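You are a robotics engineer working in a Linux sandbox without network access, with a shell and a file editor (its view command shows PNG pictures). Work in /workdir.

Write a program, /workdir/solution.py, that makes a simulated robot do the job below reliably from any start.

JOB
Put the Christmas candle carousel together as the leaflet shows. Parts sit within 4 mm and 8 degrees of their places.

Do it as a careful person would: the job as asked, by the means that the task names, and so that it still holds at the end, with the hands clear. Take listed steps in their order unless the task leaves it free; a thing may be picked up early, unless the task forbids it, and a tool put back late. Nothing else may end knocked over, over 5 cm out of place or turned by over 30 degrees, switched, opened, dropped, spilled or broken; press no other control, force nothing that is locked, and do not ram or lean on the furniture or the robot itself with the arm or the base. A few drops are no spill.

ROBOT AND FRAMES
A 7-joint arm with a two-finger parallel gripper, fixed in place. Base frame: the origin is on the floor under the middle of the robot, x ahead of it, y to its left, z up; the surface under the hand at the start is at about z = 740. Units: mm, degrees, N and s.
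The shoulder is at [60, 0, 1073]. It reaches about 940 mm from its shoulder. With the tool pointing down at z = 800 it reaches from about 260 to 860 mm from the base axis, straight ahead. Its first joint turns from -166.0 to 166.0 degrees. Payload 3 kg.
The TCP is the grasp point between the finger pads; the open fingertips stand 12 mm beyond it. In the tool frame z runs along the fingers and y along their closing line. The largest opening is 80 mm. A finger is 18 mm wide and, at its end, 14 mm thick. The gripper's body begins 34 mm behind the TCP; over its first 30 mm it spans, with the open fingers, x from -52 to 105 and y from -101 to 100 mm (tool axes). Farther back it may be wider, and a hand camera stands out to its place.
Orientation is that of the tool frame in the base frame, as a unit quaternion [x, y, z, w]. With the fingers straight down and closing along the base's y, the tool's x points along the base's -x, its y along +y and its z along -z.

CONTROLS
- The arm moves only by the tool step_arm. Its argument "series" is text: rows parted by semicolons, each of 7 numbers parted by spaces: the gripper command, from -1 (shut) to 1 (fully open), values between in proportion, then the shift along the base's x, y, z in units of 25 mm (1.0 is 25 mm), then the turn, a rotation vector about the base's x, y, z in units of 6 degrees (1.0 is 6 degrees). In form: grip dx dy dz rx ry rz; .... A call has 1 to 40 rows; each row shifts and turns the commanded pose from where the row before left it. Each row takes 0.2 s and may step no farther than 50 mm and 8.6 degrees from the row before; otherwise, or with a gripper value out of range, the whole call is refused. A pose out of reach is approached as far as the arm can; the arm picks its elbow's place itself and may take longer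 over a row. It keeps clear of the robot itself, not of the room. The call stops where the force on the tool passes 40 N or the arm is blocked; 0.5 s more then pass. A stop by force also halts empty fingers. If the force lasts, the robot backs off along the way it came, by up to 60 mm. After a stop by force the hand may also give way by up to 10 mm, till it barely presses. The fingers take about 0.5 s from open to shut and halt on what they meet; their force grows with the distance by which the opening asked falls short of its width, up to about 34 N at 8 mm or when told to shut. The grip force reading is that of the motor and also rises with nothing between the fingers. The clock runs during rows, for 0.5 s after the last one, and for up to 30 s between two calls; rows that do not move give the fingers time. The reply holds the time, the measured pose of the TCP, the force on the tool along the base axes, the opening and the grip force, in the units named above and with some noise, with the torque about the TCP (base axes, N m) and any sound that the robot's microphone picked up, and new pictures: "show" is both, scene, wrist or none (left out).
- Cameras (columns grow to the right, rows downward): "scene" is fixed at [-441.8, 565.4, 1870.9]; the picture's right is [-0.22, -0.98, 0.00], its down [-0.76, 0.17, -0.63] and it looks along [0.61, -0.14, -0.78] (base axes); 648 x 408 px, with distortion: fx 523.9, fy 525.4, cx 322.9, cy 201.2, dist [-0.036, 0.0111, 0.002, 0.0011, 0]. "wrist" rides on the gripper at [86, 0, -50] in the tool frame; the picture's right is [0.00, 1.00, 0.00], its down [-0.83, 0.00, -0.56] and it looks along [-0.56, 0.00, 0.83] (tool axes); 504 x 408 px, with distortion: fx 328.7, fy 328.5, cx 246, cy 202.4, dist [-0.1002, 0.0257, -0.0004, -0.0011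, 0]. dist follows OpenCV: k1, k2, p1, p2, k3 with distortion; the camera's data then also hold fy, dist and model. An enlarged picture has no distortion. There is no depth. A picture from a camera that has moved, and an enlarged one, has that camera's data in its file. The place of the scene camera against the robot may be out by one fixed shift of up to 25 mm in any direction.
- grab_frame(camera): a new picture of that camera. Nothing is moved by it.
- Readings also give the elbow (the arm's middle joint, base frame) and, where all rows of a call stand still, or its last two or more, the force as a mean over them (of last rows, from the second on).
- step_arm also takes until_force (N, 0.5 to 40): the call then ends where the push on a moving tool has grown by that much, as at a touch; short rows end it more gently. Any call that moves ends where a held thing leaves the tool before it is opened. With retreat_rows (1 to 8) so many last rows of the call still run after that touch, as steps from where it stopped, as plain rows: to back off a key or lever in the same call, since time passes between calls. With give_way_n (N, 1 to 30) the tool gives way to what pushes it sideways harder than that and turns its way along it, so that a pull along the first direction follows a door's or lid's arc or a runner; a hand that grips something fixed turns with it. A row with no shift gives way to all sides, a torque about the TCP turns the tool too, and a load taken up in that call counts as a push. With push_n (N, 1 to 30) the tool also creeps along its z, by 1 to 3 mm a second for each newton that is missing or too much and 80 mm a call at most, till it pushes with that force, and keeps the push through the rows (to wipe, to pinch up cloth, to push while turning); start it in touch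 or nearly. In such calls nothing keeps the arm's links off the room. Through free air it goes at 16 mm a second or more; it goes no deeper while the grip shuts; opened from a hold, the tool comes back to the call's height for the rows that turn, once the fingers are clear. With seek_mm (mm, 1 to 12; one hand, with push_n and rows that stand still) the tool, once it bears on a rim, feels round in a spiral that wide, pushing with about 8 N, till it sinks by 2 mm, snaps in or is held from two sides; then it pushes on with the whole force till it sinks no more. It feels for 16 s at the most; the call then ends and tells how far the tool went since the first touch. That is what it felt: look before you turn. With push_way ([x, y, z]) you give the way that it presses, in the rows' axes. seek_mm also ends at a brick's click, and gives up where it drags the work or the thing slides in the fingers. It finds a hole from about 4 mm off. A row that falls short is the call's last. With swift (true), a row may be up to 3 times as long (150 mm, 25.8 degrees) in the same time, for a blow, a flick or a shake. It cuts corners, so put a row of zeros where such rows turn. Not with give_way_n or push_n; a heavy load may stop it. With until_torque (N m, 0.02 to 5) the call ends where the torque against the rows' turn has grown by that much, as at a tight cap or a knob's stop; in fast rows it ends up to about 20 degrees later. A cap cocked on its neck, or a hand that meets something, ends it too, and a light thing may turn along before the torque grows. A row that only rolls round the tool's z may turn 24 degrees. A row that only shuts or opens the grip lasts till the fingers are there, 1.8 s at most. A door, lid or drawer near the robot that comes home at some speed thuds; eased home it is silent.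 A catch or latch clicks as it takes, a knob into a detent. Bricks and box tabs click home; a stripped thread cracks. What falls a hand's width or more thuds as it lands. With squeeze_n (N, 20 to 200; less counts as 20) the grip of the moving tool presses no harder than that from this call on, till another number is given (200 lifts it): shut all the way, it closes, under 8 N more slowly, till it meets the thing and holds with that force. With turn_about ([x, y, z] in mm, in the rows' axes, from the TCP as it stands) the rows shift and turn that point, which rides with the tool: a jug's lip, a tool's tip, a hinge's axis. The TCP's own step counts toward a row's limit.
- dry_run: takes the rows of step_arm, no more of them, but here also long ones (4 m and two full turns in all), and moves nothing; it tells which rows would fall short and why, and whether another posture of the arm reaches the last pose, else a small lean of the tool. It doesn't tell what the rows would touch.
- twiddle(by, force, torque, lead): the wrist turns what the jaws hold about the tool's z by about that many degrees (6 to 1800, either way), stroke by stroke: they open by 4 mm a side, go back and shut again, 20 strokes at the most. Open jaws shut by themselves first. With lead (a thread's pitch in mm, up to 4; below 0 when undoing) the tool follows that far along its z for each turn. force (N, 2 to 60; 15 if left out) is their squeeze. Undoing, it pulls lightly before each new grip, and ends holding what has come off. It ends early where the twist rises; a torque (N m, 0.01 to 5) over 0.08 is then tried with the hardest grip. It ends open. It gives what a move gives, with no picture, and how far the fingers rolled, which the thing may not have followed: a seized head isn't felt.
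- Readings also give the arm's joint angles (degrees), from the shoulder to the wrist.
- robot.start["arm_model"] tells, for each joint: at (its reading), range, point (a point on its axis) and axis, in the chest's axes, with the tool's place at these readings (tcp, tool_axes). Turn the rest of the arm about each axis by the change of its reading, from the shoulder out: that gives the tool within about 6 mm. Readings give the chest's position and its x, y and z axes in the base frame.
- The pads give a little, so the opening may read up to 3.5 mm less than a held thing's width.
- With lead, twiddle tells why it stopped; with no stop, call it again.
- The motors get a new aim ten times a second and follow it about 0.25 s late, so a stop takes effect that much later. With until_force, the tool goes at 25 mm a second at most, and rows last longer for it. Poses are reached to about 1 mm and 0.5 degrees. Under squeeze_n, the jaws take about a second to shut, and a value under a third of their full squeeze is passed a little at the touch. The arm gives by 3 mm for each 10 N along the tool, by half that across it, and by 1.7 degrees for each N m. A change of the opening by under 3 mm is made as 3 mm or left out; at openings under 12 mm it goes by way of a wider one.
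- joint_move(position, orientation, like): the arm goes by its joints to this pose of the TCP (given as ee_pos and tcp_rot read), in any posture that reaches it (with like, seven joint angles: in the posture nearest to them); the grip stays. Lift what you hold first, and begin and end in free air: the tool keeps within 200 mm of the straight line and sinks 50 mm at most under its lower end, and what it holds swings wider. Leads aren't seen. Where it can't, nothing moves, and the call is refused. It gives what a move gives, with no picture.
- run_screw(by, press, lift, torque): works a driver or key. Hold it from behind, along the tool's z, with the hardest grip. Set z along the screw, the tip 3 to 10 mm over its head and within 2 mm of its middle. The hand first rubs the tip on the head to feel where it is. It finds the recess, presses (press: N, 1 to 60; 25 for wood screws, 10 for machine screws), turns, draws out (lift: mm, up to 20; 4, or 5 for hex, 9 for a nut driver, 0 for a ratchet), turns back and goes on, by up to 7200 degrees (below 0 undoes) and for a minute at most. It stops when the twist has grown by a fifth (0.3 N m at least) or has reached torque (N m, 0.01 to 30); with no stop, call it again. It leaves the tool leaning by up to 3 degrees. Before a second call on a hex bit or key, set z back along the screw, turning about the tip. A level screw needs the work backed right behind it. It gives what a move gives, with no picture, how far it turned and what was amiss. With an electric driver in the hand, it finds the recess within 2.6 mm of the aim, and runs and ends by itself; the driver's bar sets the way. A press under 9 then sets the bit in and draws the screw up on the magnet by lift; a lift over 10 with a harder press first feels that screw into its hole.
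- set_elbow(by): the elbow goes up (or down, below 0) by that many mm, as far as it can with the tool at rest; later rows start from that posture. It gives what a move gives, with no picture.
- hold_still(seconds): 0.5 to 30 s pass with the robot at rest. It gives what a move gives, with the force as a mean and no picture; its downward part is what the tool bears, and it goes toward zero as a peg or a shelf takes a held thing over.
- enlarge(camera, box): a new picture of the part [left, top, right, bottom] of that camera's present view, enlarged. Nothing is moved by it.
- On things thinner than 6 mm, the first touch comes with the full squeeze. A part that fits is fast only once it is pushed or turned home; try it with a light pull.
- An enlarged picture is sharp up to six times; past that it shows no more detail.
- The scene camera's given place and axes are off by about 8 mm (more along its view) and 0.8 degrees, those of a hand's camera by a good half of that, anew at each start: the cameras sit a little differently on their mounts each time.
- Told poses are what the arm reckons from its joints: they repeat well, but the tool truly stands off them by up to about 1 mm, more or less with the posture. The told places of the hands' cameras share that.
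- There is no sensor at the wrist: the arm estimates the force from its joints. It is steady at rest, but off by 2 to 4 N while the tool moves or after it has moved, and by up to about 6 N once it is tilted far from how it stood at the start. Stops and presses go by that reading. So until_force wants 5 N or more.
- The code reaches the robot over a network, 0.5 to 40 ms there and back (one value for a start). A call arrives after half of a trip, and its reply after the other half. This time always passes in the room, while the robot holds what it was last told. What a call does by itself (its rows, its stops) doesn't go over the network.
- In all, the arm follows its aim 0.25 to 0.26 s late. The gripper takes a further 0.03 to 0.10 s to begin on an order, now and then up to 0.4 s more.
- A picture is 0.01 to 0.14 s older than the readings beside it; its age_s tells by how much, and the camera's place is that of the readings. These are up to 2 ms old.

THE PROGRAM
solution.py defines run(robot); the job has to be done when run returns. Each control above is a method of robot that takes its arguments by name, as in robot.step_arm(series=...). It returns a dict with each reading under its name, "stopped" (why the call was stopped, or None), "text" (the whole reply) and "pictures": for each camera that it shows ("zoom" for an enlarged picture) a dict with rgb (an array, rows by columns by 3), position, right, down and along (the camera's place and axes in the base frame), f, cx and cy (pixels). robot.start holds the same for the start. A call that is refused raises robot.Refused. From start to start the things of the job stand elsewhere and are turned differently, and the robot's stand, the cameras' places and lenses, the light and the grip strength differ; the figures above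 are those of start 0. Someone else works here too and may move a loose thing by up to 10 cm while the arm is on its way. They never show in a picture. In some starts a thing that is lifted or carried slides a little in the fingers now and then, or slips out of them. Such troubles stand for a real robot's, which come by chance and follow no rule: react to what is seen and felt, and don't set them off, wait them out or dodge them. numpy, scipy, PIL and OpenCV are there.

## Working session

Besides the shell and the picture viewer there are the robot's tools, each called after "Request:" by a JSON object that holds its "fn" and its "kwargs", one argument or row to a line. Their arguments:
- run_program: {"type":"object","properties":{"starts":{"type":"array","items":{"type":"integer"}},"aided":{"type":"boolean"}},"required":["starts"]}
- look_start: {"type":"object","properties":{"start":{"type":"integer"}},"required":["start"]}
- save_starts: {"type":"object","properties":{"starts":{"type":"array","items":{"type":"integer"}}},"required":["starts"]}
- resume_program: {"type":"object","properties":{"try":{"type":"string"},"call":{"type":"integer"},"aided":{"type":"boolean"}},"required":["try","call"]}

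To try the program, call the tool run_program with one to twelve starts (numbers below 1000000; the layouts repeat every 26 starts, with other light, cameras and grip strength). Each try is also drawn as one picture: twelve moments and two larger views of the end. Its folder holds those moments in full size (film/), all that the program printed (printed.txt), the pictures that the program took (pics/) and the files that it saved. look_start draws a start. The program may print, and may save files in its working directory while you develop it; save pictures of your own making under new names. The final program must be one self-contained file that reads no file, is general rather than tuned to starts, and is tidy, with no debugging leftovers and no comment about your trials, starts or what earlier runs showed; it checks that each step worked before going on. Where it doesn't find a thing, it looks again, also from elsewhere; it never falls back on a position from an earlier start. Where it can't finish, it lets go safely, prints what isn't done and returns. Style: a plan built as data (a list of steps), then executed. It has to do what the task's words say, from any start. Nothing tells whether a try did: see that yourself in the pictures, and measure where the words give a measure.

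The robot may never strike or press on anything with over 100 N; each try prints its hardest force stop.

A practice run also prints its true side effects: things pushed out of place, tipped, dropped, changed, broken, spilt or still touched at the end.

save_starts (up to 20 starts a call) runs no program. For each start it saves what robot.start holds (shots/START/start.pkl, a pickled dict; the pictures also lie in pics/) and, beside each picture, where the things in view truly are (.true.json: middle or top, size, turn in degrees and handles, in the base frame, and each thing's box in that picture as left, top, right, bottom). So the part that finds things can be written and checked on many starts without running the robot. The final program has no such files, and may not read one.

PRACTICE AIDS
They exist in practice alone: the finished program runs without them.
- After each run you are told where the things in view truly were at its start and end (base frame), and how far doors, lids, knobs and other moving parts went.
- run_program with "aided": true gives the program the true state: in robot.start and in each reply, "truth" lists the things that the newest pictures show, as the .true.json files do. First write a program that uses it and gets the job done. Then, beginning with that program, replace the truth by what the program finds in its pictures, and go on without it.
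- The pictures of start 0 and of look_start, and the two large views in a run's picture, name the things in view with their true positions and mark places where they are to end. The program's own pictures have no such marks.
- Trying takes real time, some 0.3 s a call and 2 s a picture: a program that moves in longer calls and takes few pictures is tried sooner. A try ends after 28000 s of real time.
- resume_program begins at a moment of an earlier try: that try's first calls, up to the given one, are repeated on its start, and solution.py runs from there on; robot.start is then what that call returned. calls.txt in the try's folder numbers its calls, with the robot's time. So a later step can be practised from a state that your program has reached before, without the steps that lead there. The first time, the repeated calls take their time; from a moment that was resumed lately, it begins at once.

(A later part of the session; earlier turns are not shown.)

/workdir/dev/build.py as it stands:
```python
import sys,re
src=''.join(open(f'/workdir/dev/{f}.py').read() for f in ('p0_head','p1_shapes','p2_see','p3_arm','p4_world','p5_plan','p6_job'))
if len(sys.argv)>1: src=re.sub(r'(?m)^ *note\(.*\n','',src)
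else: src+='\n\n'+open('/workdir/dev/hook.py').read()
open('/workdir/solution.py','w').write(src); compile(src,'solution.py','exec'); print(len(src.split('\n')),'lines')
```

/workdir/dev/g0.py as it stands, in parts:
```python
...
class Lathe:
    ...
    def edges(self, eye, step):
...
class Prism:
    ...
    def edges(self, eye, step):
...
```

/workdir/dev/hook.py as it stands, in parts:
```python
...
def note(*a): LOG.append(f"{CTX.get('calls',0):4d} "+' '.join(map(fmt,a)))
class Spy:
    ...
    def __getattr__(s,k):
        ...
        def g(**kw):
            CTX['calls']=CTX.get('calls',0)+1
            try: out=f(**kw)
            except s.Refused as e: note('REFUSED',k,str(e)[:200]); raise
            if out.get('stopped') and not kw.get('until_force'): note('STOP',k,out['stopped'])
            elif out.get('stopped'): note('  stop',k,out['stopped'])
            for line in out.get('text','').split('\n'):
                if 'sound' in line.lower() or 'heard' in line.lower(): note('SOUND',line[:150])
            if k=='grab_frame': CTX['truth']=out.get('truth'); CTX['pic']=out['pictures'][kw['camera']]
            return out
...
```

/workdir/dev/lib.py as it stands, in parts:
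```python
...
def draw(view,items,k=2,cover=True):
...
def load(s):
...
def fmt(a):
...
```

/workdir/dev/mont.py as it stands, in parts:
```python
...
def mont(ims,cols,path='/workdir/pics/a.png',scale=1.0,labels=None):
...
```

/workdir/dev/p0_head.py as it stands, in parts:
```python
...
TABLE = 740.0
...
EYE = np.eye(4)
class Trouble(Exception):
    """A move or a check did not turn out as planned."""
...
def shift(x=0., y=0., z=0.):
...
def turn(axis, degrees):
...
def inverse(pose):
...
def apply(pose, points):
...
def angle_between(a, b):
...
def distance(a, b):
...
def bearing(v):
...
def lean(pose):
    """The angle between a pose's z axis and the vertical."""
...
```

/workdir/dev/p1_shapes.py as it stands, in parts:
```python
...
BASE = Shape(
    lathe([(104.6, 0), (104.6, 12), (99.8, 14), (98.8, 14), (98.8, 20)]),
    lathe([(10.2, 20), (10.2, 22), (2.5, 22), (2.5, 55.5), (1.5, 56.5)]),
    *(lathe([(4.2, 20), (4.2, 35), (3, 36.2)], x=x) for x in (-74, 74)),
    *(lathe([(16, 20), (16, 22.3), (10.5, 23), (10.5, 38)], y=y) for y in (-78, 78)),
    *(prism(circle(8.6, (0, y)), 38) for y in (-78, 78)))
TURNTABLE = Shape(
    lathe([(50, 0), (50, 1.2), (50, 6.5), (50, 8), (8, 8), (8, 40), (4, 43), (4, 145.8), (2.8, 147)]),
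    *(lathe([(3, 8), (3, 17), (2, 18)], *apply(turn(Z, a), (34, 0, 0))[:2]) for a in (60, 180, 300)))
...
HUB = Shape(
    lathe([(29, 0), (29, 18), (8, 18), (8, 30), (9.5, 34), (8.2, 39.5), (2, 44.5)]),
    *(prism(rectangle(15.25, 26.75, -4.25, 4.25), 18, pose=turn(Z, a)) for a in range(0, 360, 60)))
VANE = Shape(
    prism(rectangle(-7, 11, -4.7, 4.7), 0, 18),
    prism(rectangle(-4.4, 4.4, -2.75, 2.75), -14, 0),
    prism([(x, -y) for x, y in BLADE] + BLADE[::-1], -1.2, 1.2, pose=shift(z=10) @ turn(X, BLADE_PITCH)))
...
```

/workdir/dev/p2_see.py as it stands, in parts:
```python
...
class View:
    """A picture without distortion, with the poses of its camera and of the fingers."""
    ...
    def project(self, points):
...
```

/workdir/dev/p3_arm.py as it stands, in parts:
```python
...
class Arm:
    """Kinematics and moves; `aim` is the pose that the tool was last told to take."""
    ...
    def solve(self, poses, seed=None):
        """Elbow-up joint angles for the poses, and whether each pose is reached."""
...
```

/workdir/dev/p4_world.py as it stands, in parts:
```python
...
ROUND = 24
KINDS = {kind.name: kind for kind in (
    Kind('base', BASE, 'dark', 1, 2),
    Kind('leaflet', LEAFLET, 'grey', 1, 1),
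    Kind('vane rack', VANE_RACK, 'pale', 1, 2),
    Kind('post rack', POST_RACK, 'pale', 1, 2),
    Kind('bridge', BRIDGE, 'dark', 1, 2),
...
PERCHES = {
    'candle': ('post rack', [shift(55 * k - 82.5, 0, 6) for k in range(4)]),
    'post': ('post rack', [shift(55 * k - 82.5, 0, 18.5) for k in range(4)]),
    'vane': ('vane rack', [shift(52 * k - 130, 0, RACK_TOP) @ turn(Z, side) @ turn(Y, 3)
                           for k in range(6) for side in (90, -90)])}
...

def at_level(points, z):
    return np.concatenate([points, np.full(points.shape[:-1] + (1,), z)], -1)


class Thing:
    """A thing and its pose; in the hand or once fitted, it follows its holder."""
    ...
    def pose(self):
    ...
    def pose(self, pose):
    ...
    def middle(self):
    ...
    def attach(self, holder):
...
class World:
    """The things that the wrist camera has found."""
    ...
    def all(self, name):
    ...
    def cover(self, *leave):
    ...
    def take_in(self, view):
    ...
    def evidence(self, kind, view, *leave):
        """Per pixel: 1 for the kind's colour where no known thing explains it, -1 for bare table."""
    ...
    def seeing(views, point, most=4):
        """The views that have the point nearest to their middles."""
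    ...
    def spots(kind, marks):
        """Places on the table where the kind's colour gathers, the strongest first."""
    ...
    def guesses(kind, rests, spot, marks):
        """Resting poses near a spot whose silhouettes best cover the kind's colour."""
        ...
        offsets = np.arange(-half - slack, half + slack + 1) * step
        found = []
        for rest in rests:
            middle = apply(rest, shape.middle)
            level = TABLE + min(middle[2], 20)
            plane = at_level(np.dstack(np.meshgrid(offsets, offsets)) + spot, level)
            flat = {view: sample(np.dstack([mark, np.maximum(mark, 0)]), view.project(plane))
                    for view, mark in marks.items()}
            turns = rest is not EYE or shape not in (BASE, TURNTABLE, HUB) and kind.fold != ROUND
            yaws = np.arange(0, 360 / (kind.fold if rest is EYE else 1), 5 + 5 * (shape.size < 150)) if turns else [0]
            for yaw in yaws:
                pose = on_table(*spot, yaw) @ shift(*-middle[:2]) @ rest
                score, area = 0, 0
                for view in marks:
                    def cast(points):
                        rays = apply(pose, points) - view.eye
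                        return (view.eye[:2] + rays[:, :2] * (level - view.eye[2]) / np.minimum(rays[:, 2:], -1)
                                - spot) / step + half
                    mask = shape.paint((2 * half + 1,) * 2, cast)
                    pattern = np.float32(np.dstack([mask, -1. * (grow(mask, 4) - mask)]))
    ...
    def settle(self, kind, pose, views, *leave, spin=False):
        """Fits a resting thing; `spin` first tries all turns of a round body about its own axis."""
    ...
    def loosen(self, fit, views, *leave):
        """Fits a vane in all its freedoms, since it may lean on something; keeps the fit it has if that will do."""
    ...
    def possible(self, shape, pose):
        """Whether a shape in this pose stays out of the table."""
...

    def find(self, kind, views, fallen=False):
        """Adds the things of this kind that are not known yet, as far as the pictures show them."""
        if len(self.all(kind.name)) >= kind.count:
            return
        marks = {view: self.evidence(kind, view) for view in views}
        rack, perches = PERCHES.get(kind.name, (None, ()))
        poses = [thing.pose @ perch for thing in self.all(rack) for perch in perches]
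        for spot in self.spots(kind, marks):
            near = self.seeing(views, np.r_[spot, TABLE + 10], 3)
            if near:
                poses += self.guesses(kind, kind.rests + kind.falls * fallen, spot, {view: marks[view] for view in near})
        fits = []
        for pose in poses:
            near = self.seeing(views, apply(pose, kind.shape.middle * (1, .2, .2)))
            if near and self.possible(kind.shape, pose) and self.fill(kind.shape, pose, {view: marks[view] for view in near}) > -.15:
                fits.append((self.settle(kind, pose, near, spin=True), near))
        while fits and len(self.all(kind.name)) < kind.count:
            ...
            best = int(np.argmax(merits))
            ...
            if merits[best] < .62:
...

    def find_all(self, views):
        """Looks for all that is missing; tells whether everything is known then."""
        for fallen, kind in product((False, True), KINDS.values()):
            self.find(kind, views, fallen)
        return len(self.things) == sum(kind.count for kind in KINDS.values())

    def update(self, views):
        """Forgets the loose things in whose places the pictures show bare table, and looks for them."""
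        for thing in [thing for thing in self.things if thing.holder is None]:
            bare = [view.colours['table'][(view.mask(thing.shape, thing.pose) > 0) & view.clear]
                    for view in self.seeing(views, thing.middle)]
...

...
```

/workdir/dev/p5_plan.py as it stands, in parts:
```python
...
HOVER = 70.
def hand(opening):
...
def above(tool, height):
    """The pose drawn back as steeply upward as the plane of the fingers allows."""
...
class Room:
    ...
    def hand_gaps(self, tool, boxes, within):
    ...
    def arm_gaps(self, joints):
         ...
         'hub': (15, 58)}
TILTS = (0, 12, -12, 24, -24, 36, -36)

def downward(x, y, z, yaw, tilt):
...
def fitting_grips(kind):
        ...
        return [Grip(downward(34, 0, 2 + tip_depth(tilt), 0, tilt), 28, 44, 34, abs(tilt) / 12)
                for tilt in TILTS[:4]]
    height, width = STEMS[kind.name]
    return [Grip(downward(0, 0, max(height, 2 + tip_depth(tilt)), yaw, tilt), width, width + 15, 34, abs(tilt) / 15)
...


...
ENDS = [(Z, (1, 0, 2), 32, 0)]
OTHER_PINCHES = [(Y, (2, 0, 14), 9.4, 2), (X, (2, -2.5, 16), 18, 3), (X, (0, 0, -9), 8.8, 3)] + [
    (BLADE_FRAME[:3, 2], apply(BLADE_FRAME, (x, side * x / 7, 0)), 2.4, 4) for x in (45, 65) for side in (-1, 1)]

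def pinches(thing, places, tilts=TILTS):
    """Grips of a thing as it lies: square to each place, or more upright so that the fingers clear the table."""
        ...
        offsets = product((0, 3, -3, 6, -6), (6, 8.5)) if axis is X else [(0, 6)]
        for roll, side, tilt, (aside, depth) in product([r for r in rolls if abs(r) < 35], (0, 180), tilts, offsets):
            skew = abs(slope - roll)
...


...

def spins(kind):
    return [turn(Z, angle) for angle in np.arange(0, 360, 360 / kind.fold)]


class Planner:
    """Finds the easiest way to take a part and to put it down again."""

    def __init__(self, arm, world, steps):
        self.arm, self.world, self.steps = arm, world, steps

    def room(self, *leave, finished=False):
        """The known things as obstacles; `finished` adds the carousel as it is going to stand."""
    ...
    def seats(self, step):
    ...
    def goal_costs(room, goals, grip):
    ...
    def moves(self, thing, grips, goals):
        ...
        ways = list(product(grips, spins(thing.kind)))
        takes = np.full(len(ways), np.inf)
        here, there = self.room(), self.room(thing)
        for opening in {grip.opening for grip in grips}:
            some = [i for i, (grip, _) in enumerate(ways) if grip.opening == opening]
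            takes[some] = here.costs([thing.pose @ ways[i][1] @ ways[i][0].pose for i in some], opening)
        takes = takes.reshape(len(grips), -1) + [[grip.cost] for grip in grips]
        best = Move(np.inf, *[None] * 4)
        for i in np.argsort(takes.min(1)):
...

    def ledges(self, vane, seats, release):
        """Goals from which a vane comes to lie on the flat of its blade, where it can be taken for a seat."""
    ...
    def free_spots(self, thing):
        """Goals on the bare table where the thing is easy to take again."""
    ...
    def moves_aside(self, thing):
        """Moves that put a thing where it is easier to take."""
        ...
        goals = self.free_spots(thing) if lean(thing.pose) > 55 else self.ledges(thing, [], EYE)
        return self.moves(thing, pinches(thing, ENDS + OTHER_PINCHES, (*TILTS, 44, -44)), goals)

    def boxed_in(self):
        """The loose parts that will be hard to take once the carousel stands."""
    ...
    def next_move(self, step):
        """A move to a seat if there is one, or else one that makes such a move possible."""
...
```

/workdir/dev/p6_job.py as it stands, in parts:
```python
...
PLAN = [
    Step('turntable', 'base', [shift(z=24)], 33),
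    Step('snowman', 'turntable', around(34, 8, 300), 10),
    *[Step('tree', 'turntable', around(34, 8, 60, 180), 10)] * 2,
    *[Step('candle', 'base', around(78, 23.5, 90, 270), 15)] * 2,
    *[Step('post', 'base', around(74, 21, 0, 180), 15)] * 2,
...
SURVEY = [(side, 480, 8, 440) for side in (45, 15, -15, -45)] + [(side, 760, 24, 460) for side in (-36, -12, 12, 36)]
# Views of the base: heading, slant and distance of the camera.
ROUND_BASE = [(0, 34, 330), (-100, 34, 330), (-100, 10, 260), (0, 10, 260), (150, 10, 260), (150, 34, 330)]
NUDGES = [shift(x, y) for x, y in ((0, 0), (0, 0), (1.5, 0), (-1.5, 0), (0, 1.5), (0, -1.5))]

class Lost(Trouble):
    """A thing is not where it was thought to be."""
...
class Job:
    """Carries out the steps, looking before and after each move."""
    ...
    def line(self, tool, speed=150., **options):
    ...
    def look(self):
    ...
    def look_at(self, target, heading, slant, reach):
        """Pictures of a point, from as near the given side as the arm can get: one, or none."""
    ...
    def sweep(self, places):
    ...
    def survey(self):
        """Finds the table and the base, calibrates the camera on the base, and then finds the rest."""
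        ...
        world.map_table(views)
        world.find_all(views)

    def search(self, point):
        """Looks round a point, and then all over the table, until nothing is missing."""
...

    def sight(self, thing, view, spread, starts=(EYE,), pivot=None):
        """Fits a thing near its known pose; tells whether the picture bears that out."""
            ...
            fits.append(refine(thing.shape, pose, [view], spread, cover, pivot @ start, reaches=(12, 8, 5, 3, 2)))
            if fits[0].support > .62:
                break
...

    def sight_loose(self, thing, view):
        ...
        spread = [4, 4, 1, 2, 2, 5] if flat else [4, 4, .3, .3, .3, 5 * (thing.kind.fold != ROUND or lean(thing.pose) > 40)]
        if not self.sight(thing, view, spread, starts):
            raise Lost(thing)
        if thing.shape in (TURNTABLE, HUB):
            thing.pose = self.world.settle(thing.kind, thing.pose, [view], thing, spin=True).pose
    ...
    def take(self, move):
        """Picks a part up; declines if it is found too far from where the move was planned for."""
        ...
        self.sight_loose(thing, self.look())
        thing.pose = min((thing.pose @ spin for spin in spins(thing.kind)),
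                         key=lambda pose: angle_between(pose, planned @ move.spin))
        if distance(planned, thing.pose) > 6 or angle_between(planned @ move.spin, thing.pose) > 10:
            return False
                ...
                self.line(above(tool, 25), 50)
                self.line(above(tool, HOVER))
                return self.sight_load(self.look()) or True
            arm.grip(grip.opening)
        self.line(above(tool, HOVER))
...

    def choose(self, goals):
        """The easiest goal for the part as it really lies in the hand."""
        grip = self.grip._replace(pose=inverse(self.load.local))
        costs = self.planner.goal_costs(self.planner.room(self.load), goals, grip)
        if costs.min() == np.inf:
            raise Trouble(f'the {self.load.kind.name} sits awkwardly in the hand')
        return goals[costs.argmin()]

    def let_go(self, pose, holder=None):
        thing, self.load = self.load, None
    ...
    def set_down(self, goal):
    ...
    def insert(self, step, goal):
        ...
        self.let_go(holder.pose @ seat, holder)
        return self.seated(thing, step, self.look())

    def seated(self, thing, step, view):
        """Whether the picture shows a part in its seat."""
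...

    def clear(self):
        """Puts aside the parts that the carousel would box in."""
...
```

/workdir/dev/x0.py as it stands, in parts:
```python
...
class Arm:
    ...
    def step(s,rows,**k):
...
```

```bash
cd /workdir/runs; grep -v 'find\|found' 015_start22/log.txt | cut -c1-170 | tail -12; grep 'find\|found' 015_start22/log.txt | tail -4; echo; grep -v 'find\|found' 015_start3/log.txt | cut -c1-170 | tail -n +15
```

```text
  32   look #9
  35   look #10
  38   look #11
  42   look #12
  45   look #13
  45 calibrate [-1.3 -0.7  2.9 -0.   0.6  0.5] 0.70
  45 move turntable 8 0.99 (267.6 810.7 740.4|14.0 -0.1 0.1) tool (267.5 810.4 865.4|-121.0 12.1 180.0)
  49   look #14
  49   sight turntable (268.5 818.0 740.4|13.9 -0.1 0.2) 0.09 572 5 moved [ 0.9  2.3  0.   0.1  0.  -0.1]
  49 LOST the turntable is not where it was
  53   look #15
  53 END cpu 31.25 wall 89.68
  45 find vane (673.1 403.1 745.6|-74.3 -6.8 -79.9) 0.68 0.85
  45 found vane (673.1 403.1 745.6|-74.3 -6.8 -79.9) 0.68 4
  53 find turntable (284.4 880.7 740.0|14.8 -0.0 0.2) 0.82 0.94
  53 found turntable (284.4 880.7 740.0|14.8 -0.0 0.2) 0.82 1

  45 calibrate [  4.2  -2.9 -10.1   0.1  -0.    0.5] 0.72
  45 move turntable 8 0.19 (303.6 702.8 740.4|95.3 -0.2 -0.2) tool (303.3 702.3 865.4|-114.7 0.3 -180.0)
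  49   look #14
  49   sight turntable (302.6 702.9 740.1|94.1 -0.2 -0.1) 0.70 643 1 moved [-1.   0.  -0.3  0.   0.  -1.2]
  49 move turntable 8 0.14 (302.6 703.0 739.7|-48.2 0.1 0.2) tool (302.4 702.5 864.7|-78.2 0.2 -179.9)
  53   look #15
  53   sight turntable (302.9 702.7 739.6|-48.7 0.2 0.1) 0.73 642 1 moved [ 0.4 -0.3 -0.1  0.   0.1 -0.5]
  56   gripped 7.80 (302.8 702.3 864.7|-78.9 0.1 -179.9)
  60   look #16
  60   sight turntable (303.2 702.1 809.6|71.4 -0.2 -0.0) 0.78 816 1 moved [ 0.   0.3  0.1  0.1  0.  -0.1]
  64   look #17
  64   sight turntable (427.9 440.6 832.3|10.6 0.2 0.0) 0.71 816 1 moved [ 0.2 -0.4 -0.3 -0.1  0.  -0.2]
  64   sight base (428.1 441.4 740.0|130.3 0.0 0.0) 0.69 437 1 moved [-0.1  0.   0.1  0.   0.   0. ]
  67   look #18
  67   sight turntable (427.8 441.3 806.9|11.0 0.1 0.1) 0.73 815 1 moved [ 0.2  0.5 -0.  -0.  -0.1 -0.5]
  67   sight base (427.7 441.5 739.7|130.3 0.0 0.0) 0.73 561 1 moved [-0.3  0.1 -0.3  0.   0.  -0. ]
  69   inserted -0.56 None [ 0.1  0.2 -0.6] (428.4 441.6 888.6|-140.4 -0.2 179.9)
  74   look #19
  74   sight turntable (427.8 441.6 764.2|130.2 -0.1 -0.3) 0.75 646 1 moved [ 0.   0.1  0.5  0.2 -0.2 -0. ]
  74   seated True 0.54 0.29
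  74 move snowman 21 1.71 (806.9 106.9 740.0|-0.0 -0.0 0.0) tool (806.9 106.9 778.0|165.0 -12.0 180.0)
  79   look #20
  79   sight snowman (806.0 108.2 740.0|0.0 0.1 0.1) 0.69 178 1 moved [-0.9  1.2  0.   0.1  0.1  0. ]
  82   gripped 19.70 (806.1 108.3 778.2|165.0 -12.0 -179.9)
  86   look #21
  86   sight snowman (806.5 108.0 808.4|-15.3 1.6 -0.3) 0.61 225 32 moved [-1.8  0.   0.8  0.3  1.5  0.3]
  92   look #22
  92   sight snowman (438.6 473.6 817.7|40.5 0.0 0.1) 0.59 231 32 moved [ 0.6  0.2  0.5 -0.1  0.4 -0.3]
  92   sight turntable (427.7 441.7 763.4|130.2 0.0 -0.2) 0.82 765 1 moved [-0.   0.2 -0.8 -0.1  0.  -0.1]
  95   look #23
  95   sight snowman (439.9 473.7 792.4|40.2 -0.6 0.0) 0.59 228 32 moved [ 0.  -0.2 -0.4 -0.  -0.3 -0.2]
  95   sight turntable (428.0 441.5 763.4|130.2 0.0 -0.2) 0.80 703 1 moved [ 0.2 -0.2  0.  -0.  -0.   0.1]
  97   inserted 0.14 None [0.2 0.2 0.3] (438.4 472.6 811.5|-139.9 -10.0 179.8)
 102   look #24
 102   sight snowman (439.2 473.3 771.7|70.2 0.5 0.1) 0.69 181 1 moved [-0.2 -0.2  0.2 -0.6  0.5  0. ]
 102   seated True 0.35 0.74
 102 move tree 24 2.61 (315.9 565.1 739.7|-0.0 -0.0 0.1) tool (315.9 565.0 770.7|-120.0 -23.9 180.0)
 108   look #25
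 108   sight tree (315.5 564.5 739.6|-0.0 -0.1 0.2) 0.71 128 1 moved [-0.4 -0.6 -0.1  0.1 -0.1  0. ]
 111   gripped 22.40 (315.4 564.5 770.3|-120.0 -23.8 179.9)
 115   look #26
 115   sight tree (315.9 564.7 808.7|60.2 -0.0 -0.0) 0.81 103 1 moved [-1.  -0.   0.7  0.1  0.2 -0.2]
 120   look #27
 120   sight tree (450.1 415.6 816.8|-4.5 0.1 0.2) 0.84 102 1 moved [-0.3  0.1  0.1  0.   0.2 -0.3]
 120   sight turntable (428.1 442.0 763.8|129.6 0.1 -0.1) 0.78 506 1 moved [ 0.3  0.7  0.3 -0.2  0.1 -0.6]
 123   look #28
 123   sight tree (450.3 415.5 791.8|-5.4 -0.1 -0.2) 0.82 102 1 moved [-0.4  0.1  0.2  0.   0.1 -0.2]
 123   sight turntable (428.3 442.0 763.6|130.0 0.2 -0.1) 0.82 448 1 moved [ 0.1  0.  -0.2 -0.  -0.1  0.3]
 125   inserted -0.02 None [0.5 0.3 1.9] (449.2 415.5 804.4|173.9 -23.4 -179.8)
 130   look #29
 130   sight tree (449.8 415.4 771.3|-50.0 0.2 0.7) 0.66 126 1 moved [-0.4 -0.5 -0.4  0.7 -0.3  0. ]
 130   seated True 0.73 0.74
 130 move tree 24 2.86 (190.7 690.8 739.9|0.0 0.0 0.1) tool (190.8 690.7 770.9|-105.0 -12.0 179.9)
 136   look #30
 136   sight tree (190.0 690.2 739.7|0.0 -0.0 0.2) 0.72 126 1 moved [-0.7 -0.7 -0.2  0.2 -0.1  0. ]
 138   stop step_arm stopped in row 8: the force on the tool changed by as much as was asked; the commanded pose now lies on the row's line, as far along as the tool got
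 139 END cpu 41.81 wall 188.35
```

```bash
cd /workdir/dev; cat >> lib.py <<'E'
class Run:
    def __init__(s,name):
        import glob
        s.dir=glob.glob(f'/workdir/runs/{name}')[0]; d=pickle.load(open(s.dir+'/shots.pkl','rb')); s.shots=d['shots']; s.top=d['top']; s.start=d['start']
    def world(s,i):
        x=s.shots[i]; W=World(); W.top,W.tint,W.mount=s.top,x['tint'],x['mount']; W.things=[Thing(KINDS[n],p) for n,p,h in x['things']]
        for t,(n,p,h) in zip(W.things,x['things']):
            if isinstance(h,int): t.attach(W.things[h])
        return W
    def view(s,i,mount=None):
        x=s.shots[i]; p=dict(x['pic']); p['rgb']=cv2.imdecode(p['rgb'],1); v=View(p,x['pose'],x['opening']); v.pose=v.pose@(x['mount'] if mount is None else mount)
        return s.world(i).take_in(v) if x['tint'] is not None else v
    def job(s,i):
        class R: pass
        r=R(); r.start=dict(s.start); x=s.shots[i]; j=Job.__new__(Job); j.arm=Arm(r); j.world=s.world(i); j.planner=Planner(j.arm,j.world,PLAN); j.load=j.grip=None
        j.arm.now=dict(r.start,ee_pos=x['pose'][:3,3],tcp_rot=Rotation.from_matrix(x['pose'][:3,:3]).as_quat(),opening=x['opening']); j.arm.now['joint angles']=x['joints']; j.arm.aim=x['pose']
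        for t,(n,p,h) in zip(j.world.things,x['things']):
            if h=='hand': t.attach(j.arm); j.load=t
        return j
    def show(s,idx,k=1.3,cols=3,over=True):
        mont([(draw(s.view(i),s.world(i).cover() if over else [],k))[::-1,::-1] for i in idx],cols,labels=list(idx))
E
python3 - <<'E'
from lib import *
r=Run('015_start3'); j=r.job(30); W=j.world
tree=[t for t in W.all('tree') if t.holder is None][0]
tool=shift(z=-70)@j.arm.aim; room=j.planner.room()
print(fmt(tool), room.hand_gaps(tool,hand(39),30), room.arm_gaps(j.arm.solve([tool])[0]), j.arm.solve([tool]))
for z in (865,770):
  for t in (24,36,48,60,72,84):
    R=np.arange(800,1000,4); ok=j.arm.solve([downward(60+x,0,z,180,t) for x in R])[1]; ok2=j.arm.solve([downward(60+x,0,z,0,-t) for x in R])[1]; print(z,t,R[ok].max(initial=0),R[ok2].max(initial=0),end=' | ')
  print()
ims=[draw(r.view(i),r.world(i).cover(),1.2)[::-1,::-1] for i in (21,30)]
import glob
ims.append(cv2.imread(sorted(glob.glob(r.dir+'/film/*'))[-1])[...,::-1]); print(sorted(os.listdir(r.dir+'/film')))
mont(ims,3)
E
tail -4 ../runs/015_start3/calls.txt
```

```text
(190.8 690.7 771.3|-104.9 -12.0 179.9) [ 7.48 13.49  7.59 13.61  7.74 21.74 30.   28.72 30.   30.   30.   30.  ] [70.73] (array([[79.07, 57.6 ,  0.  , 71.91,  1.01, 62.41,  3.45]]), array([ True]))
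865 24 880 880 | 865 36 904 904 | 865 48 916 916 | 865 60 916 916 | 865 72 904 904 | 865 84 0 0 | 
770 24 868 868 | 770 36 884 884 | 770 48 892 892 | 770 60 884 884 | 770 72 860 860 | 770 84 0 0 | 
['00_0s.png', '01_12s.png', '02_23s.png', '03_43s.png', '04_82s.png', '05_93s.png', '06_104s.png', '07_117s.png', '08_133s.png', '09_158s.png', '10_176s.png', '11_188s.png']
136 183.7 s grab_frame
137 184.7 s step_arm
138 187.0 s step_arm
139 188.1 s step_arm
```

View /workdir/pics/a.png

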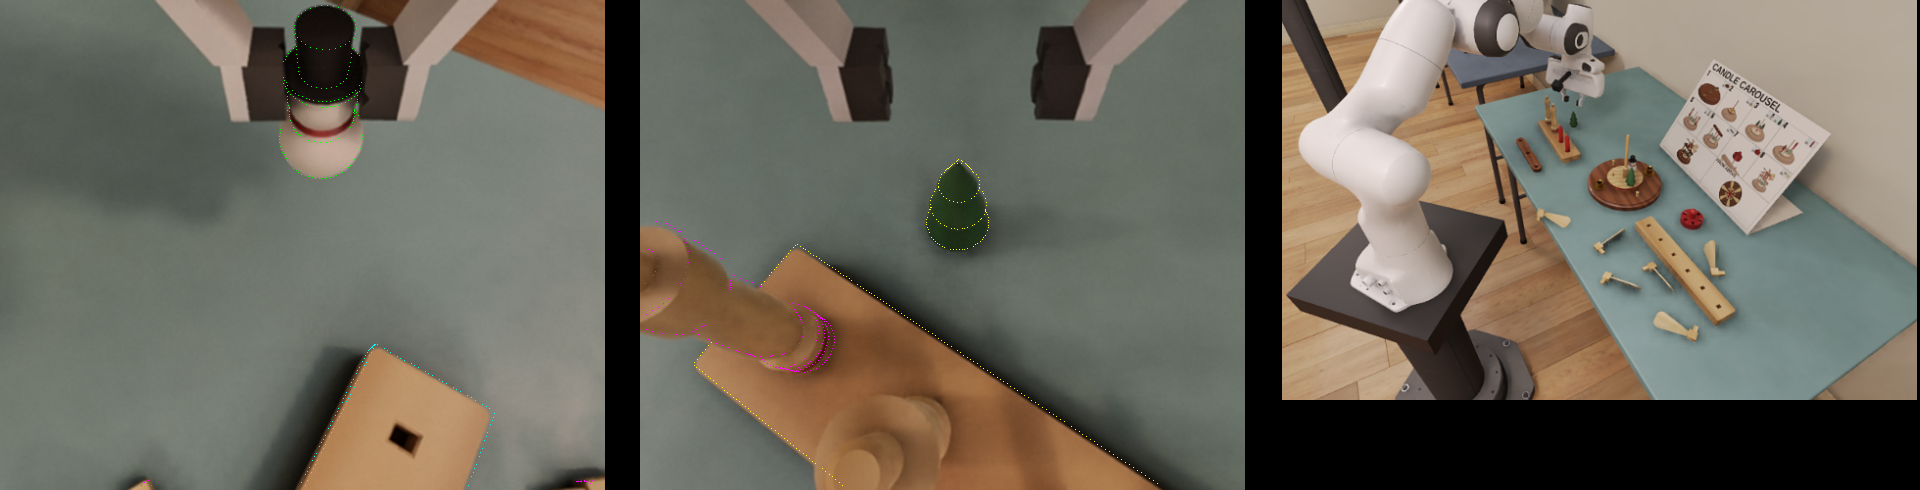

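```bash
cd /workdir/dev; grep 'find' ../runs/015_start3/log.txt | grep -v 'vane (' | cut -c1-120; grep 'find post' ../runs/015_start22/log.txt; python3 - <<'E'
from lib import *
r=Run('015_start3'); M=r.shots[14]['mount']; W=r.world(14); V=[W.take_in(r.view(i,M)) for i in range(14)]
pt=np.array([154,610,800.]); near=W.seeing(V,pt); print([V.index(v) for v in near])
ims=[]
for v in near:
    u=v.project(pt).astype(int); m=W.evidence(KINDS['post'],v); e=np.dstack([m<0,m>0,m*0]).astype(np.uint8)*200
    for im in (draw(v,W.cover(),3),cv2.resize(e,None,fx=3,fy=3)):
        im=cv2.copyMakeBorder(im,240,240,240,240,0); ims.append(im[u[1]*3+40:u[1]*3+440,u[0]*3:u[0]*3+480][::-1,::-1])
mont(ims,4)
E
```

```text
  25 find base (434.8 439.9 739.8|132.3 0.3 -0.4) 0.40 0.89
  25 find leaflet (645.3 488.1 739.7|-48.4 -0.2 0.2) 0.69 0.72
  25 find turntable (309.8 705.5 739.4|-1.2 -0.0 0.6) 0.44 0.83
  45 find leaflet (629.3 500.4 739.3|-48.8 -0.0 0.1) 0.93 0.80
  45 find vane rack (618.8 193.9 740.1|134.8 0.0 -0.6) 0.79 0.97
  45 find post rack (172.9 589.2 740.1|131.5 -0.1 -0.2) 0.72 0.86
  45 find bridge (111.2 491.0 739.4|132.9 -0.0 0.0) 0.77 0.72
  45 find turntable (303.6 702.8 740.4|95.3 -0.2 -0.2) 0.72 0.97
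  45 find hub (627.9 352.9 739.6|42.6 -0.0 0.1) 0.60 0.94
  45 find candle (192.1 568.1 746.0|131.5 -0.1 -0.2) 0.70 0.94
  45 find candle (228.6 527.4 745.9|131.5 -0.1 -0.2) 0.72 0.91
  45 find post (117.7 651.6 758.7|131.5 -0.2 -0.2) 0.63 0.67
  45 find post (154.6 610.2 758.6|131.5 0.1 -0.2) 0.55 0.01
  45 find tree (315.9 565.1 739.7|-0.0 -0.0 0.1) 0.71 0.76
  45 find tree (190.7 690.8 739.9|0.0 0.0 0.1) 0.69 0.76
  45 find snowman (806.9 106.9 740.0|-0.0 -0.0 0.0) 0.65 0.81
  45 find post (173.7 428.5 751.4|-48.8 88.8 179.8) 0.37 0.36
  45 find post rack (176.2 695.2 739.8|142.2 0.0 -0.2) 0.71 0.78
  45 find post (154.1 711.9 758.3|142.2 0.0 -0.2) 0.64 0.31
  45 find post (110.5 745.7 758.3|142.2 -0.1 -0.4) 0.52 0.39
[7, 6]
```

View /workdir/pics/a.png

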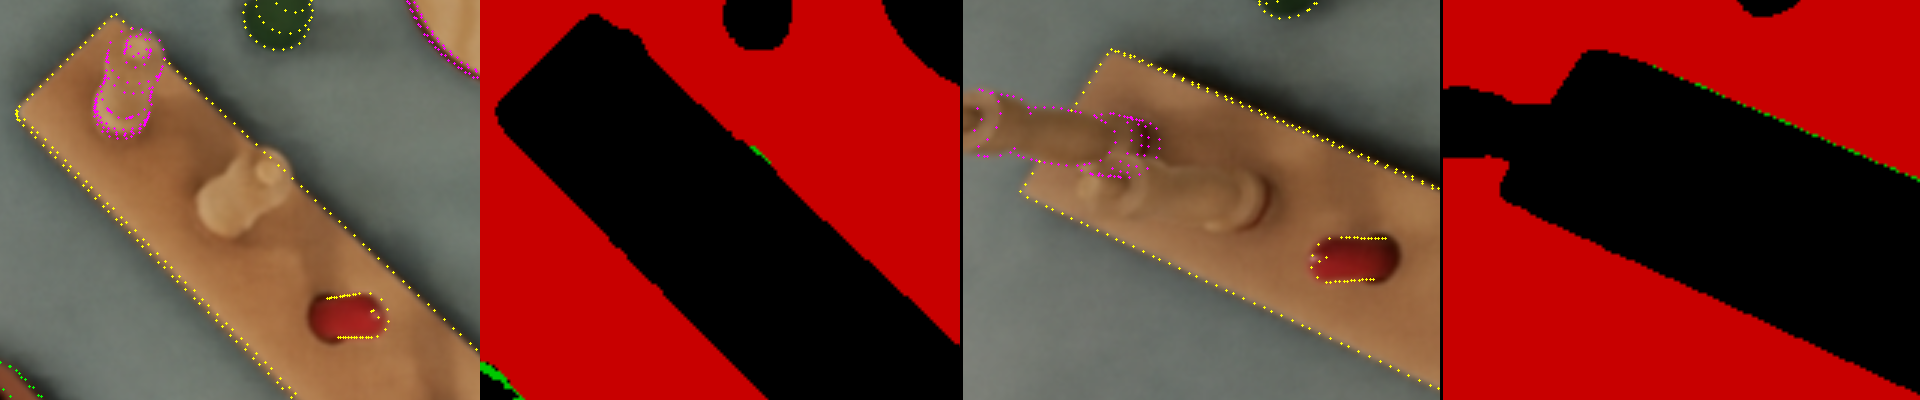

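```bash
cd /workdir/dev; python3 - <<'E'
s=open('p4_world.py').read()
a=s.index("    def find(self, kind"); b=s.index("    def find_all(")
s=s[:a]+'''    def candidates(self, kind, rests, marks):
        """Poses in which a thing of this kind may lie on the table."""
        poses = []
        for spot in self.spots(kind, marks):
            near = self.seeing(list(marks), np.r_[spot, TABLE + 10], 3)
            poses += self.guesses(kind, rests, spot, {view: marks[view] for view in near}) if near else []
        return [pose for pose in poses if self.possible(kind.shape, pose)]

    def merit(self, kind, fit, marks, perched):
        """Edges and colours both count, but before a rack of its own colour a part shows only its edges."""
        fill = self.fill(kind.shape, fit.pose, marks)
        if fill > .1 and fit.support > .25:
            return fit.support + fill / 2 + .1 * perched
        vacant = all(distance(fit.pose, thing.pose) > 20 for thing in self.things if thing.kind.name in PERCHES)
        return (fit.support + .17) * (perched and vacant and fill > -.1)

    def find(self, kind, views, fallen=False):
        """Adds the things of this kind that are not known yet, as far as the pictures show them."""
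        if len(self.all(kind.name)) >= kind.count:
            return
        marks = {view: self.evidence(kind, view) for view in views}
        rack, perches = PERCHES.get(kind.name, (None, ()))
        poses = [(thing.pose @ perch, True) for thing in self.all(rack) for perch in perches]
        poses += [(pose, False) for pose in self.candidates(kind, kind.rests + kind.falls * fallen, marks)]
        fits = []
        for pose, perched in poses:
            near = self.seeing(views, apply(pose, kind.shape.middle * (1, .2, .2)))
            if near and self.fill(kind.shape, pose, {view: marks[view] for view in near}) > -.15:
                fits.append((self.settle(kind, pose, near, spin=True), near, perched))
        while fits and len(self.all(kind.name)) < kind.count:
            merits = [self.merit(kind, fit, {view: marks[view] for view in near}, perched) for fit, near, perched in fits]
            fit, near, _ = fits.pop(int(np.argmax(merits)))
            note('find', kind.name, fit.pose, fit.support, max(merits), len(near))
            if max(merits) < .62:
                break
            self.things.append(Thing(kind, (self.loosen(fit, near) if kind.shape is VANE else fit).pose))
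            marks = {view: self.evidence(kind, view) for view in views}

    def follow(self, views):
        """Finds the base anew, with all that stands on it, and the turns of the turntable and the hub."""
        base, = self.all('base')
        fitted = [thing for thing in self.things if isinstance(thing.holder, Thing)]
        marks = {view: self.evidence(base.kind, view, base, *fitted) for view in views}
        before, fits = base.pose, []
        for base.pose in [before] + self.candidates(base.kind, [turn(Z, bearing(before[:3, 0]))], marks):
            fits.append(self.settle(base.kind, base.pose, views, base, spin=True))
        base.pose = like(base.kind, max(fits, key=lambda fit: fit.support).pose, before)
        for rotor in fitted:
            if rotor.shape in (TURNTABLE, HUB):
                riders = [thing for thing in fitted if thing.holder is rotor]
                rotor.pose = like(rotor.kind, self.settle(rotor.kind, rotor.pose, views, rotor, *riders, spin=True).pose, rotor.pose)

'''+s[b:]
s=s.replace('''def at_level(''','''def spins(kind):
    return [turn(Z, angle) for angle in np.arange(0, 360, 360 / kind.fold)]


def like(kind, pose, other):
    """Of the poses that look the same as this one, the nearest to the other."""
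    return min((pose @ spin for spin in spins(kind)), key=lambda pose: angle_between(pose, other))


def at_level(''')
s=s.replace('''            turns = rest is not EYE or shape not in (BASE, TURNTABLE, HUB) and kind.fold != ROUND
            yaws = np.arange(0, 360 / (kind.fold if rest is EYE else 1), 5 + 5 * (shape.size < 150)) if turns else [0]
            for yaw in yaws:
''','''            fold = 1 if lean(rest) > 1 else 360 if shape in (BASE, TURNTABLE, HUB) or kind.fold == ROUND else kind.fold
            for yaw in np.arange(0, 360 / fold, 5 + 5 * (shape.size < 150)):
''')
open('p4_world.py','w').write(s)

s=open('p5_plan.py').read()
s=s.replace('''def spins(kind):
    return [turn(Z, angle) for angle in np.arange(0, 360, 360 / kind.fold)]


''','')
s=s.replace("TILTS = (0, 12, -12, 24, -24, 36, -36)","TILTS = (0, 12, -12, 24, -24, 36, -36, 46, -46)").replace("pinches(thing, ENDS + OTHER_PINCHES, (*TILTS, 44, -44))","pinches(thing, ENDS + OTHER_PINCHES)")
s=s.replace("def pinches(thing, places, tilts=TILTS):","def pinches(thing, places):").replace("(0, 180), tilts, offsets)","(0, 180), TILTS, offsets)")
s=s.replace('''                for tilt in TILTS[:4]]
''','''                for tilt in TILTS if tilt > -20]
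''')
s=s.replace("self.arm, self.world, self.steps = arm, world, steps","self.arm, self.world, self.steps, self.failed = arm, world, steps, []")
s=s.replace('''        takes = np.full(len(ways), np.inf)
''','''        tools = np.array([thing.pose @ spin @ grip.pose for grip, spin in ways])
        takes = np.array([grip.cost for grip, _ in ways], float)
        for failed in self.failed:
            takes += [8 * (distance(tool, failed) < 8 and angle_between(tool, failed) < 20) for tool in tools]
''')
s=s.replace('''            takes[some] = here.costs([thing.pose @ ways[i][1] @ ways[i][0].pose for i in some], opening)
        takes = takes.reshape(len(grips), -1) + [[grip.cost] for grip in grips]
''','''            takes[some] += here.costs(tools[some], opening)
        takes = takes.reshape(len(grips), -1)
''')
open('p5_plan.py','w').write(s)

s=open('p6_job.py').read()
s=s.replace('''# Views of the base:''','''SECOND_SURVEY = [(side, radius, 35, 420) for radius, sides in ((560, range(-54, 55, 27)), (800, range(45, -46, -18)))
                 for side in sides]
# Views of the base:''')
s=s.replace('''        world.find_all(views)

''','''        if not world.find_all(views, fallen=False):
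            world.find_all(views + self.sweep(SECOND_SURVEY))

''')
a=s.index("    def search("); b=s.index("    def sight(self")
s=s[:a]+'''    def search(self, thing):
        """Looks for a thing round its last place, and then all over the table, until nothing is missing."""
        world, views, point = self.world, [], np.r_[thing.middle[:2], TABLE + 10]
        if thing.shape is BASE or thing.holder:
            base, = world.all('base')
            return world.follow([view for way in ROUND_POINT[1:] for view in self.look_at(base.middle, *way)])
        world.things.remove(thing)
        self.arm.grip(80)
        for way in ROUND_POINT:
            views += self.look_at(point, *way)
            if len(views) > 1 and world.update(views):
                return
        for places in (SURVEY, SECOND_SURVEY):
            views += self.sweep(places)
            if world.update(views):
                return

'''+s[b:]
s=s.replace("NUDGES = [","ROUND_POINT = [(0, 10, 380), (110, 28, 380), (-110, 28, 380)]\nNUDGES = [")
s=s.replace('''        if not self.sight(thing, view, spread, starts):
            raise Lost(thing)
''','''        seen = self.sight(thing, view, spread, starts)
        if not seen or self.world.fill(thing.shape, thing.pose, {view: self.world.evidence(thing.kind, view, thing)}) < -.1:
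            raise Lost(thing)
''')
s=s.replace('''        thing.pose = min((thing.pose @ spin for spin in spins(thing.kind)),
                         key=lambda pose: angle_between(pose, planned @ move.spin))
''','''        thing.pose = like(thing.kind, thing.pose, planned @ move.spin)
''')
s=s.replace('''        self.line(above(tool, HOVER))
        raise Trouble(f'the {thing.kind.name} could not be gripped')
''','''        self.planner.failed.append(tool)
        self.line(above(tool, HOVER))
        raise Lost(thing)
''')
a=s.index("    def choose("); b=s.index("    def let_go(")
s=s[:a]+'''    def choose(self, goals):
        """The easiest goal for the part as it really lies in the hand, or None."""
        grip = self.grip._replace(pose=inverse(self.load.local))
        costs = self.planner.goal_costs(self.planner.room(self.load), goals, grip)
        return goals[costs.argmin()] if (costs < np.inf).any() else None

'''+s[b:]
a=s.index("    def clear(")
s=s[:a]+'''    def unload(self):
        """Puts the part in the hand down where it can be taken again."""
        goal = self.choose(self.planner.free_spots(self.load))
        if not goal and self.load.shape is VANE:
            goal = self.choose(self.planner.ledges(self.load, [], EYE))
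        if goal:
            return self.set_down(goal)
        self.set_down(self.planner.any_spot(self.load))

    def attempt(self, action, *arguments):
        """Runs an action; where a thing is not in its place, finds it and reports failure."""
        try:
            return action(*arguments)
        except Lost as lost:
            note('LOST', lost)
            self.search(lost.thing)
            return False

    def put_aside(self, thing):
        for move in self.planner.moves_aside(thing):
            note('aside', thing.kind.name, thing.pose, move.cost, move.grip.width)
            if self.take(move):
                goal = self.choose(move.goals)
                self.set_down(goal) if goal else self.unload()

    def clear(self):
        """Puts aside the parts that the carousel would box in."""
        for _ in range(8):
            things = [thing for thing in self.planner.boxed_in() if self.planner.moves_aside(thing)]
            if not things:
                break
            self.attempt(self.put_aside, things[0])

    def advance(self, step):
        """Makes one move toward the step's end; tells whether a part was fitted."""
        goals = self.planner.seats(step)
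        if not self.load:
            move = self.planner.next_move(step)
            note('move', step.part, move.grip.width, move.cost, move.thing.pose, 'tool', move.thing.pose @ move.spin @ move.grip.pose)
            if not self.take(move):
                return False
            goals = move.goals
        goal = self.choose(goals)
        if goal and goal.holder:
            return self.insert(step, goal)
        self.set_down(goal) if goal else self.unload()
        return False

    def do(self, step):
        for _ in range(12):
            try:
                if self.attempt(self.advance, step):
                    return
            except Trouble as trouble:
                note('TROUBLE', trouble)
                raise
        raise Trouble(f'the {step.part} could not be fitted')


def run(robot):
    job, left = Job(robot), list(PLAN)
    try:
        job.survey()
        job.clear()
        while left:
            job.do(left[0])
            left.pop(0)
    except Trouble as trouble:
        print(f'Not done: {", ".join(step.part for step in left)} ({trouble})')
'''
s=s.replace('''        return self.seated(thing, step, self.look())
''','''        if not self.seated(thing, step, self.look()):
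            raise Trouble('not seated')
        return True
''')
s=s.replace("if fits[0].support > .62:","if fits[0].support > .57:")
open('p6_job.py','w').write(s)
s=open('p4_world.py').read()
s=s.replace('''    def find_all(self, views):
        """Looks for all that is missing; tells whether everything is known then."""
        for fallen, kind in product((False, True), KINDS.values()):
            self.find(kind, views, fallen)
''','''    def find_all(self, views, fallen=True):
        """Looks for all that is missing; tells whether everything is known then."""
        for also_fallen, kind in product((False, True)[:1 + fallen], KINDS.values()):
            self.find(kind, views, also_fallen)
''')
s=s.replace("if thing.holder is None]:\n            bare","if thing.holder is None and thing.shape is not BASE]:\n            bare")
open('p4_world.py','w').write(s)
s=open('hook.py').read()
s=s.replace("note('  stop',k,out['stopped'])","note('  stop',k,out['stopped'][:40],np.array(out['ft_force']))")
open('hook.py','w').write(s)
E
python3 build.py
```

```text
1478 lines
```

Request:
{"fn": "run_program", "kwargs": {
  "starts": [22,3,12],
  "aided": true
}}

```text
start 22: the program ran to its end; ended at 707 s after 612 calls; force stops 0; side effects: cc vane2 is still touched; picture: runs/016_start22/film.png
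truly, at the start (base frame, mm): carousel base middle [413.0, 504.0, 768.0], turned -40.0 degrees; carousel turntable middle [267.0, 811.0, 813.0], turned 14.0 degrees; wooden tree middle [196.0, 519.0, 769.0], turned 168.0 degrees; wooden tree middle [15.0, 735.0, 769.0], turned 69.0 degrees; wooden snowman middle [502.0, 224.0, 764.0], turned -4.0 degrees; carousel post middle [110.0, 745.0, 811.0], turned -38.0 degrees; carousel candle middle [198.0, 677.0, 781.0], turned -38.0 degrees; carousel post middle [154.0, 711.0, 811.0], turned -38.0 degrees; carousel candle middle [242.0, 644.0, 781.0], turned -38.0 degrees; carousel bridge middle [259.0, 402.0, 746.0], turned -34.0 degrees; fan hub middle [388.0, 289.0, 762.0], turned -6.0 degrees; fan vane middle [636.0, 513.0, 751.0], turned 141.0 degrees; fan vane middle [641.0, 92.0, 752.0], turned 34.0 degrees; fan vane middle [879.0, 295.0, 752.0], turned -19.0 degrees; fan vane middle [686.0, 368.0, 751.0], turned -74.0 degrees; fan vane middle [798.0, 350.0, 752.0], turned -139.0 degrees
truly, at the end (base frame, mm): carousel base middle [413.0, 504.0, 768.0], turned -40.0 degrees; carousel turntable middle [413.0, 504.0, 837.0], turned 19.0 degrees; wooden tree middle [438.0, 482.0, 801.0], turned 97.0 degrees; wooden tree middle [380.0, 493.0, 801.0], turned 117.0 degrees; wooden snowman middle [420.0, 538.0, 796.0], turned 75.0 degrees; carousel post middle [470.0, 457.0, 813.0], turned -115.0 degrees; carousel candle middle [462.0, 564.0, 799.0], turned 52.0 degrees; carousel post middle [356.0, 552.0, 813.0], turned -25.0 degrees; carousel candle middle [362.0, 444.0, 799.0], turned -69.0 degrees; carousel bridge middle [413.0, 504.0, 857.0], turned -40.0 degrees; fan hub middle [413.0, 504.0, 908.0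], turned 29.0 degrees; fan vane middle [636.0, 513.0, 751.0], turned 141.0 degrees; fan vane middle [465.0, 532.0, 905.0], turned 29.0 degrees; fan vane middle [467.0, 484.0, 954.0], turned -20.0 degrees; fan vane middle [362.0, 476.0, 904.0], turned -151.0 degrees; fan vane middle [363.0, 535.0, 905.0], turned 149.0 degrees
Not done: vane, vane (the vane does not go in)
 612 END cpu 68.13 wall 954.08 | flags: [' 612 TROUBLE the vane does not go in']

start 3: the program ran to its end; ended at 761 s after 619 calls; force stops 0; side effects: cc vane0 is still touched; picture: runs/016_start3/film.png
truly, at the start (base frame, mm): carousel base middle [428.0, 442.0, 768.0], turned -50.0 degrees; carousel turntable middle [303.0, 704.0, 813.0], turned -49.0 degrees; wooden tree middle [315.0, 565.0, 769.0], turned 38.0 degrees; wooden tree middle [190.0, 691.0, 769.0], turned 94.0 degrees; wooden snowman middle [807.0, 108.0, 764.0], turned -170.0 degrees; carousel post middle [117.0, 651.0, 811.0], turned -48.0 degrees; carousel candle middle [191.0, 568.0, 781.0], turned -48.0 degrees; carousel post middle [154.0, 610.0, 811.0], turned -48.0 degrees; carousel candle middle [227.0, 527.0, 781.0], turned -48.0 degrees; carousel bridge middle [111.0, 491.0, 746.0], turned -47.0 degrees; fan hub middle [628.0, 354.0, 762.0], turned 103.0 degrees; fan vane middle [576.0, 147.0, 752.0], turned -47.0 degrees; fan vane middle [282.0, 254.0, 741.0], turned -5.0 degrees; fan vane middle [449.0, 221.0, 752.0], turned 51.0 degrees; fan vane middle [694.0, 237.0, 752.0], turned 105.0 degrees; fan vane middle [633.0, 43.0, 752.0], turned 171.0 degrees
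truly, at the end (base frame, mm): carousel base middle [428.0, 442.0, 768.0], turned -50.0 degrees; carousel turntable middle [428.0, 442.0, 837.0], turned -111.0 degrees; wooden tree middle [449.0, 416.0, 801.0], turned -29.0 degrees; wooden tree middle [395.0, 436.0, 801.0], turned 165.0 degrees; wooden snowman middle [440.0, 474.0, 796.0], turned -115.0 degrees; carousel post middle [380.0, 498.0, 813.0], turned -50.0 degrees; carousel candle middle [487.0, 492.0, 799.0], turned 41.0 degrees; carousel post middle [476.0, 385.0, 813.0], turned -50.0 degrees; carousel candle middle [369.0, 391.0, 799.0], turned -63.0 degrees; carousel bridge middle [428.0, 442.0, 857.0], turned -49.0 degrees; fan hub middle [429.0, 442.0, 908.0], turned 139.0 degrees; fan vane middle [482.0, 423.0, 953.0], turned -19.0 degrees; fan vane middle [418.0, 384.0, 903.0], turned -101.0 degrees; fan vane middle [373.0, 422.0, 904.0], turned -161.0 degrees; fan vane middle [694.0, 237.0, 752.0], turned 105.0 degrees; fan vane middle [484.0, 461.0, 905.0], turned 20.0 degrees
Not done: vane, vane (the vane does not go in)
 619 END cpu 111.18 wall 1026.09 | flags: [' 577 LOST the hub is not where it was', ' 619 TROUBLE the vane does not go in']

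start 12: the program ran to its end; ended at 294 s after 174 calls; force stops 0; side effects: cc tree0 is still touched; picture: runs/016_start12/film.png
truly, at the start (base frame, mm): carousel base middle [534.0, 356.0, 768.0], turned -46.0 degrees; carousel turntable middle [485.0, 601.0, 813.0], turned -120.0 degrees; wooden tree middle [573.0, 697.0, 769.0], turned 24.0 degrees; wooden tree middle [623.0, 577.0, 769.0], turned -6.0 degrees; wooden snowman middle [474.0, 213.0, 764.0], turned 150.0 degrees; carousel post middle [255.0, 587.0, 811.0], turned -42.0 degrees; carousel candle middle [338.0, 513.0, 781.0], turned -42.0 degrees; carousel post middle [296.0, 550.0, 811.0], turned -42.0 degrees; carousel candle middle [379.0, 477.0, 781.0], turned -42.0 degrees; carousel bridge middle [236.0, 460.0, 746.0], turned -64.0 degrees; fan hub middle [806.0, 290.0, 762.0], turned 125.0 degrees; fan vane middle [771.0, -57.0, 751.0], turned -14.0 degrees; fan vane middle [689.0, 442.0, 752.0], turned -124.0 degrees; fan vane middle [927.0, 182.0, 752.0], turned -77.0 degrees; fan vane middle [786.0, 158.0, 764.0], turned 40.0 degrees; fan vane middle [654.0, 29.0, 752.0], turned 127.0 degrees
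truly, at the end (base frame, mm): carousel base middle [535.0, 448.0, 768.0], turned -47.0 degrees; carousel turntable middle [535.0, 448.0, 837.0], turned -107.0 degrees; wooden tree middle [573.0, 697.0, 999.0], turned 24.0 degrees; wooden tree middle [623.0, 577.0, 769.0], turned -6.0 degrees; wooden snowman middle [545.0, 480.0, 796.0], turned 163.0 degrees; carousel post middle [255.0, 587.0, 811.0], turned -42.0 degrees; carousel candle middle [338.0, 513.0, 781.0], turned -42.0 degrees; carousel post middle [296.0, 550.0, 811.0], turned -42.0 degrees; carousel candle middle [379.0, 477.0, 781.0], turned -42.0 degrees; carousel bridge middle [236.0, 460.0, 746.0], turned -64.0 degrees; fan hub middle [806.0, 290.0, 762.0], turned 125.0 degrees; fan vane middle [771.0, -57.0, 751.0], turned -14.0 degrees; fan vane middle [111.0, 656.0, 751.0], turned -92.0 degrees; fan vane middle [927.0, 182.0, 752.0], turned -77.0 degrees; fan vane middle [786.0, 158.0, 764.0], turned 40.0 degrees; fan vane middle [654.0, 29.0, 752.0], turned 127.0 degrees
Not done: tree, tree, candle, candle, post, post, bridge, hub, vane, vane, vane, vane, vane, vane (the arm was stopped on its way)
 174 END cpu 119.37 wall 441.41 | flags: ['  53 LOST the vane is not where it was', '  68 LOST the vane is not where it was', ' 112 LOST the base is not where it was', ' 174 REFUSED joint_move it found no way there; nothing moved', ' 174 TROUBLE the arm was stopped on its way']
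```

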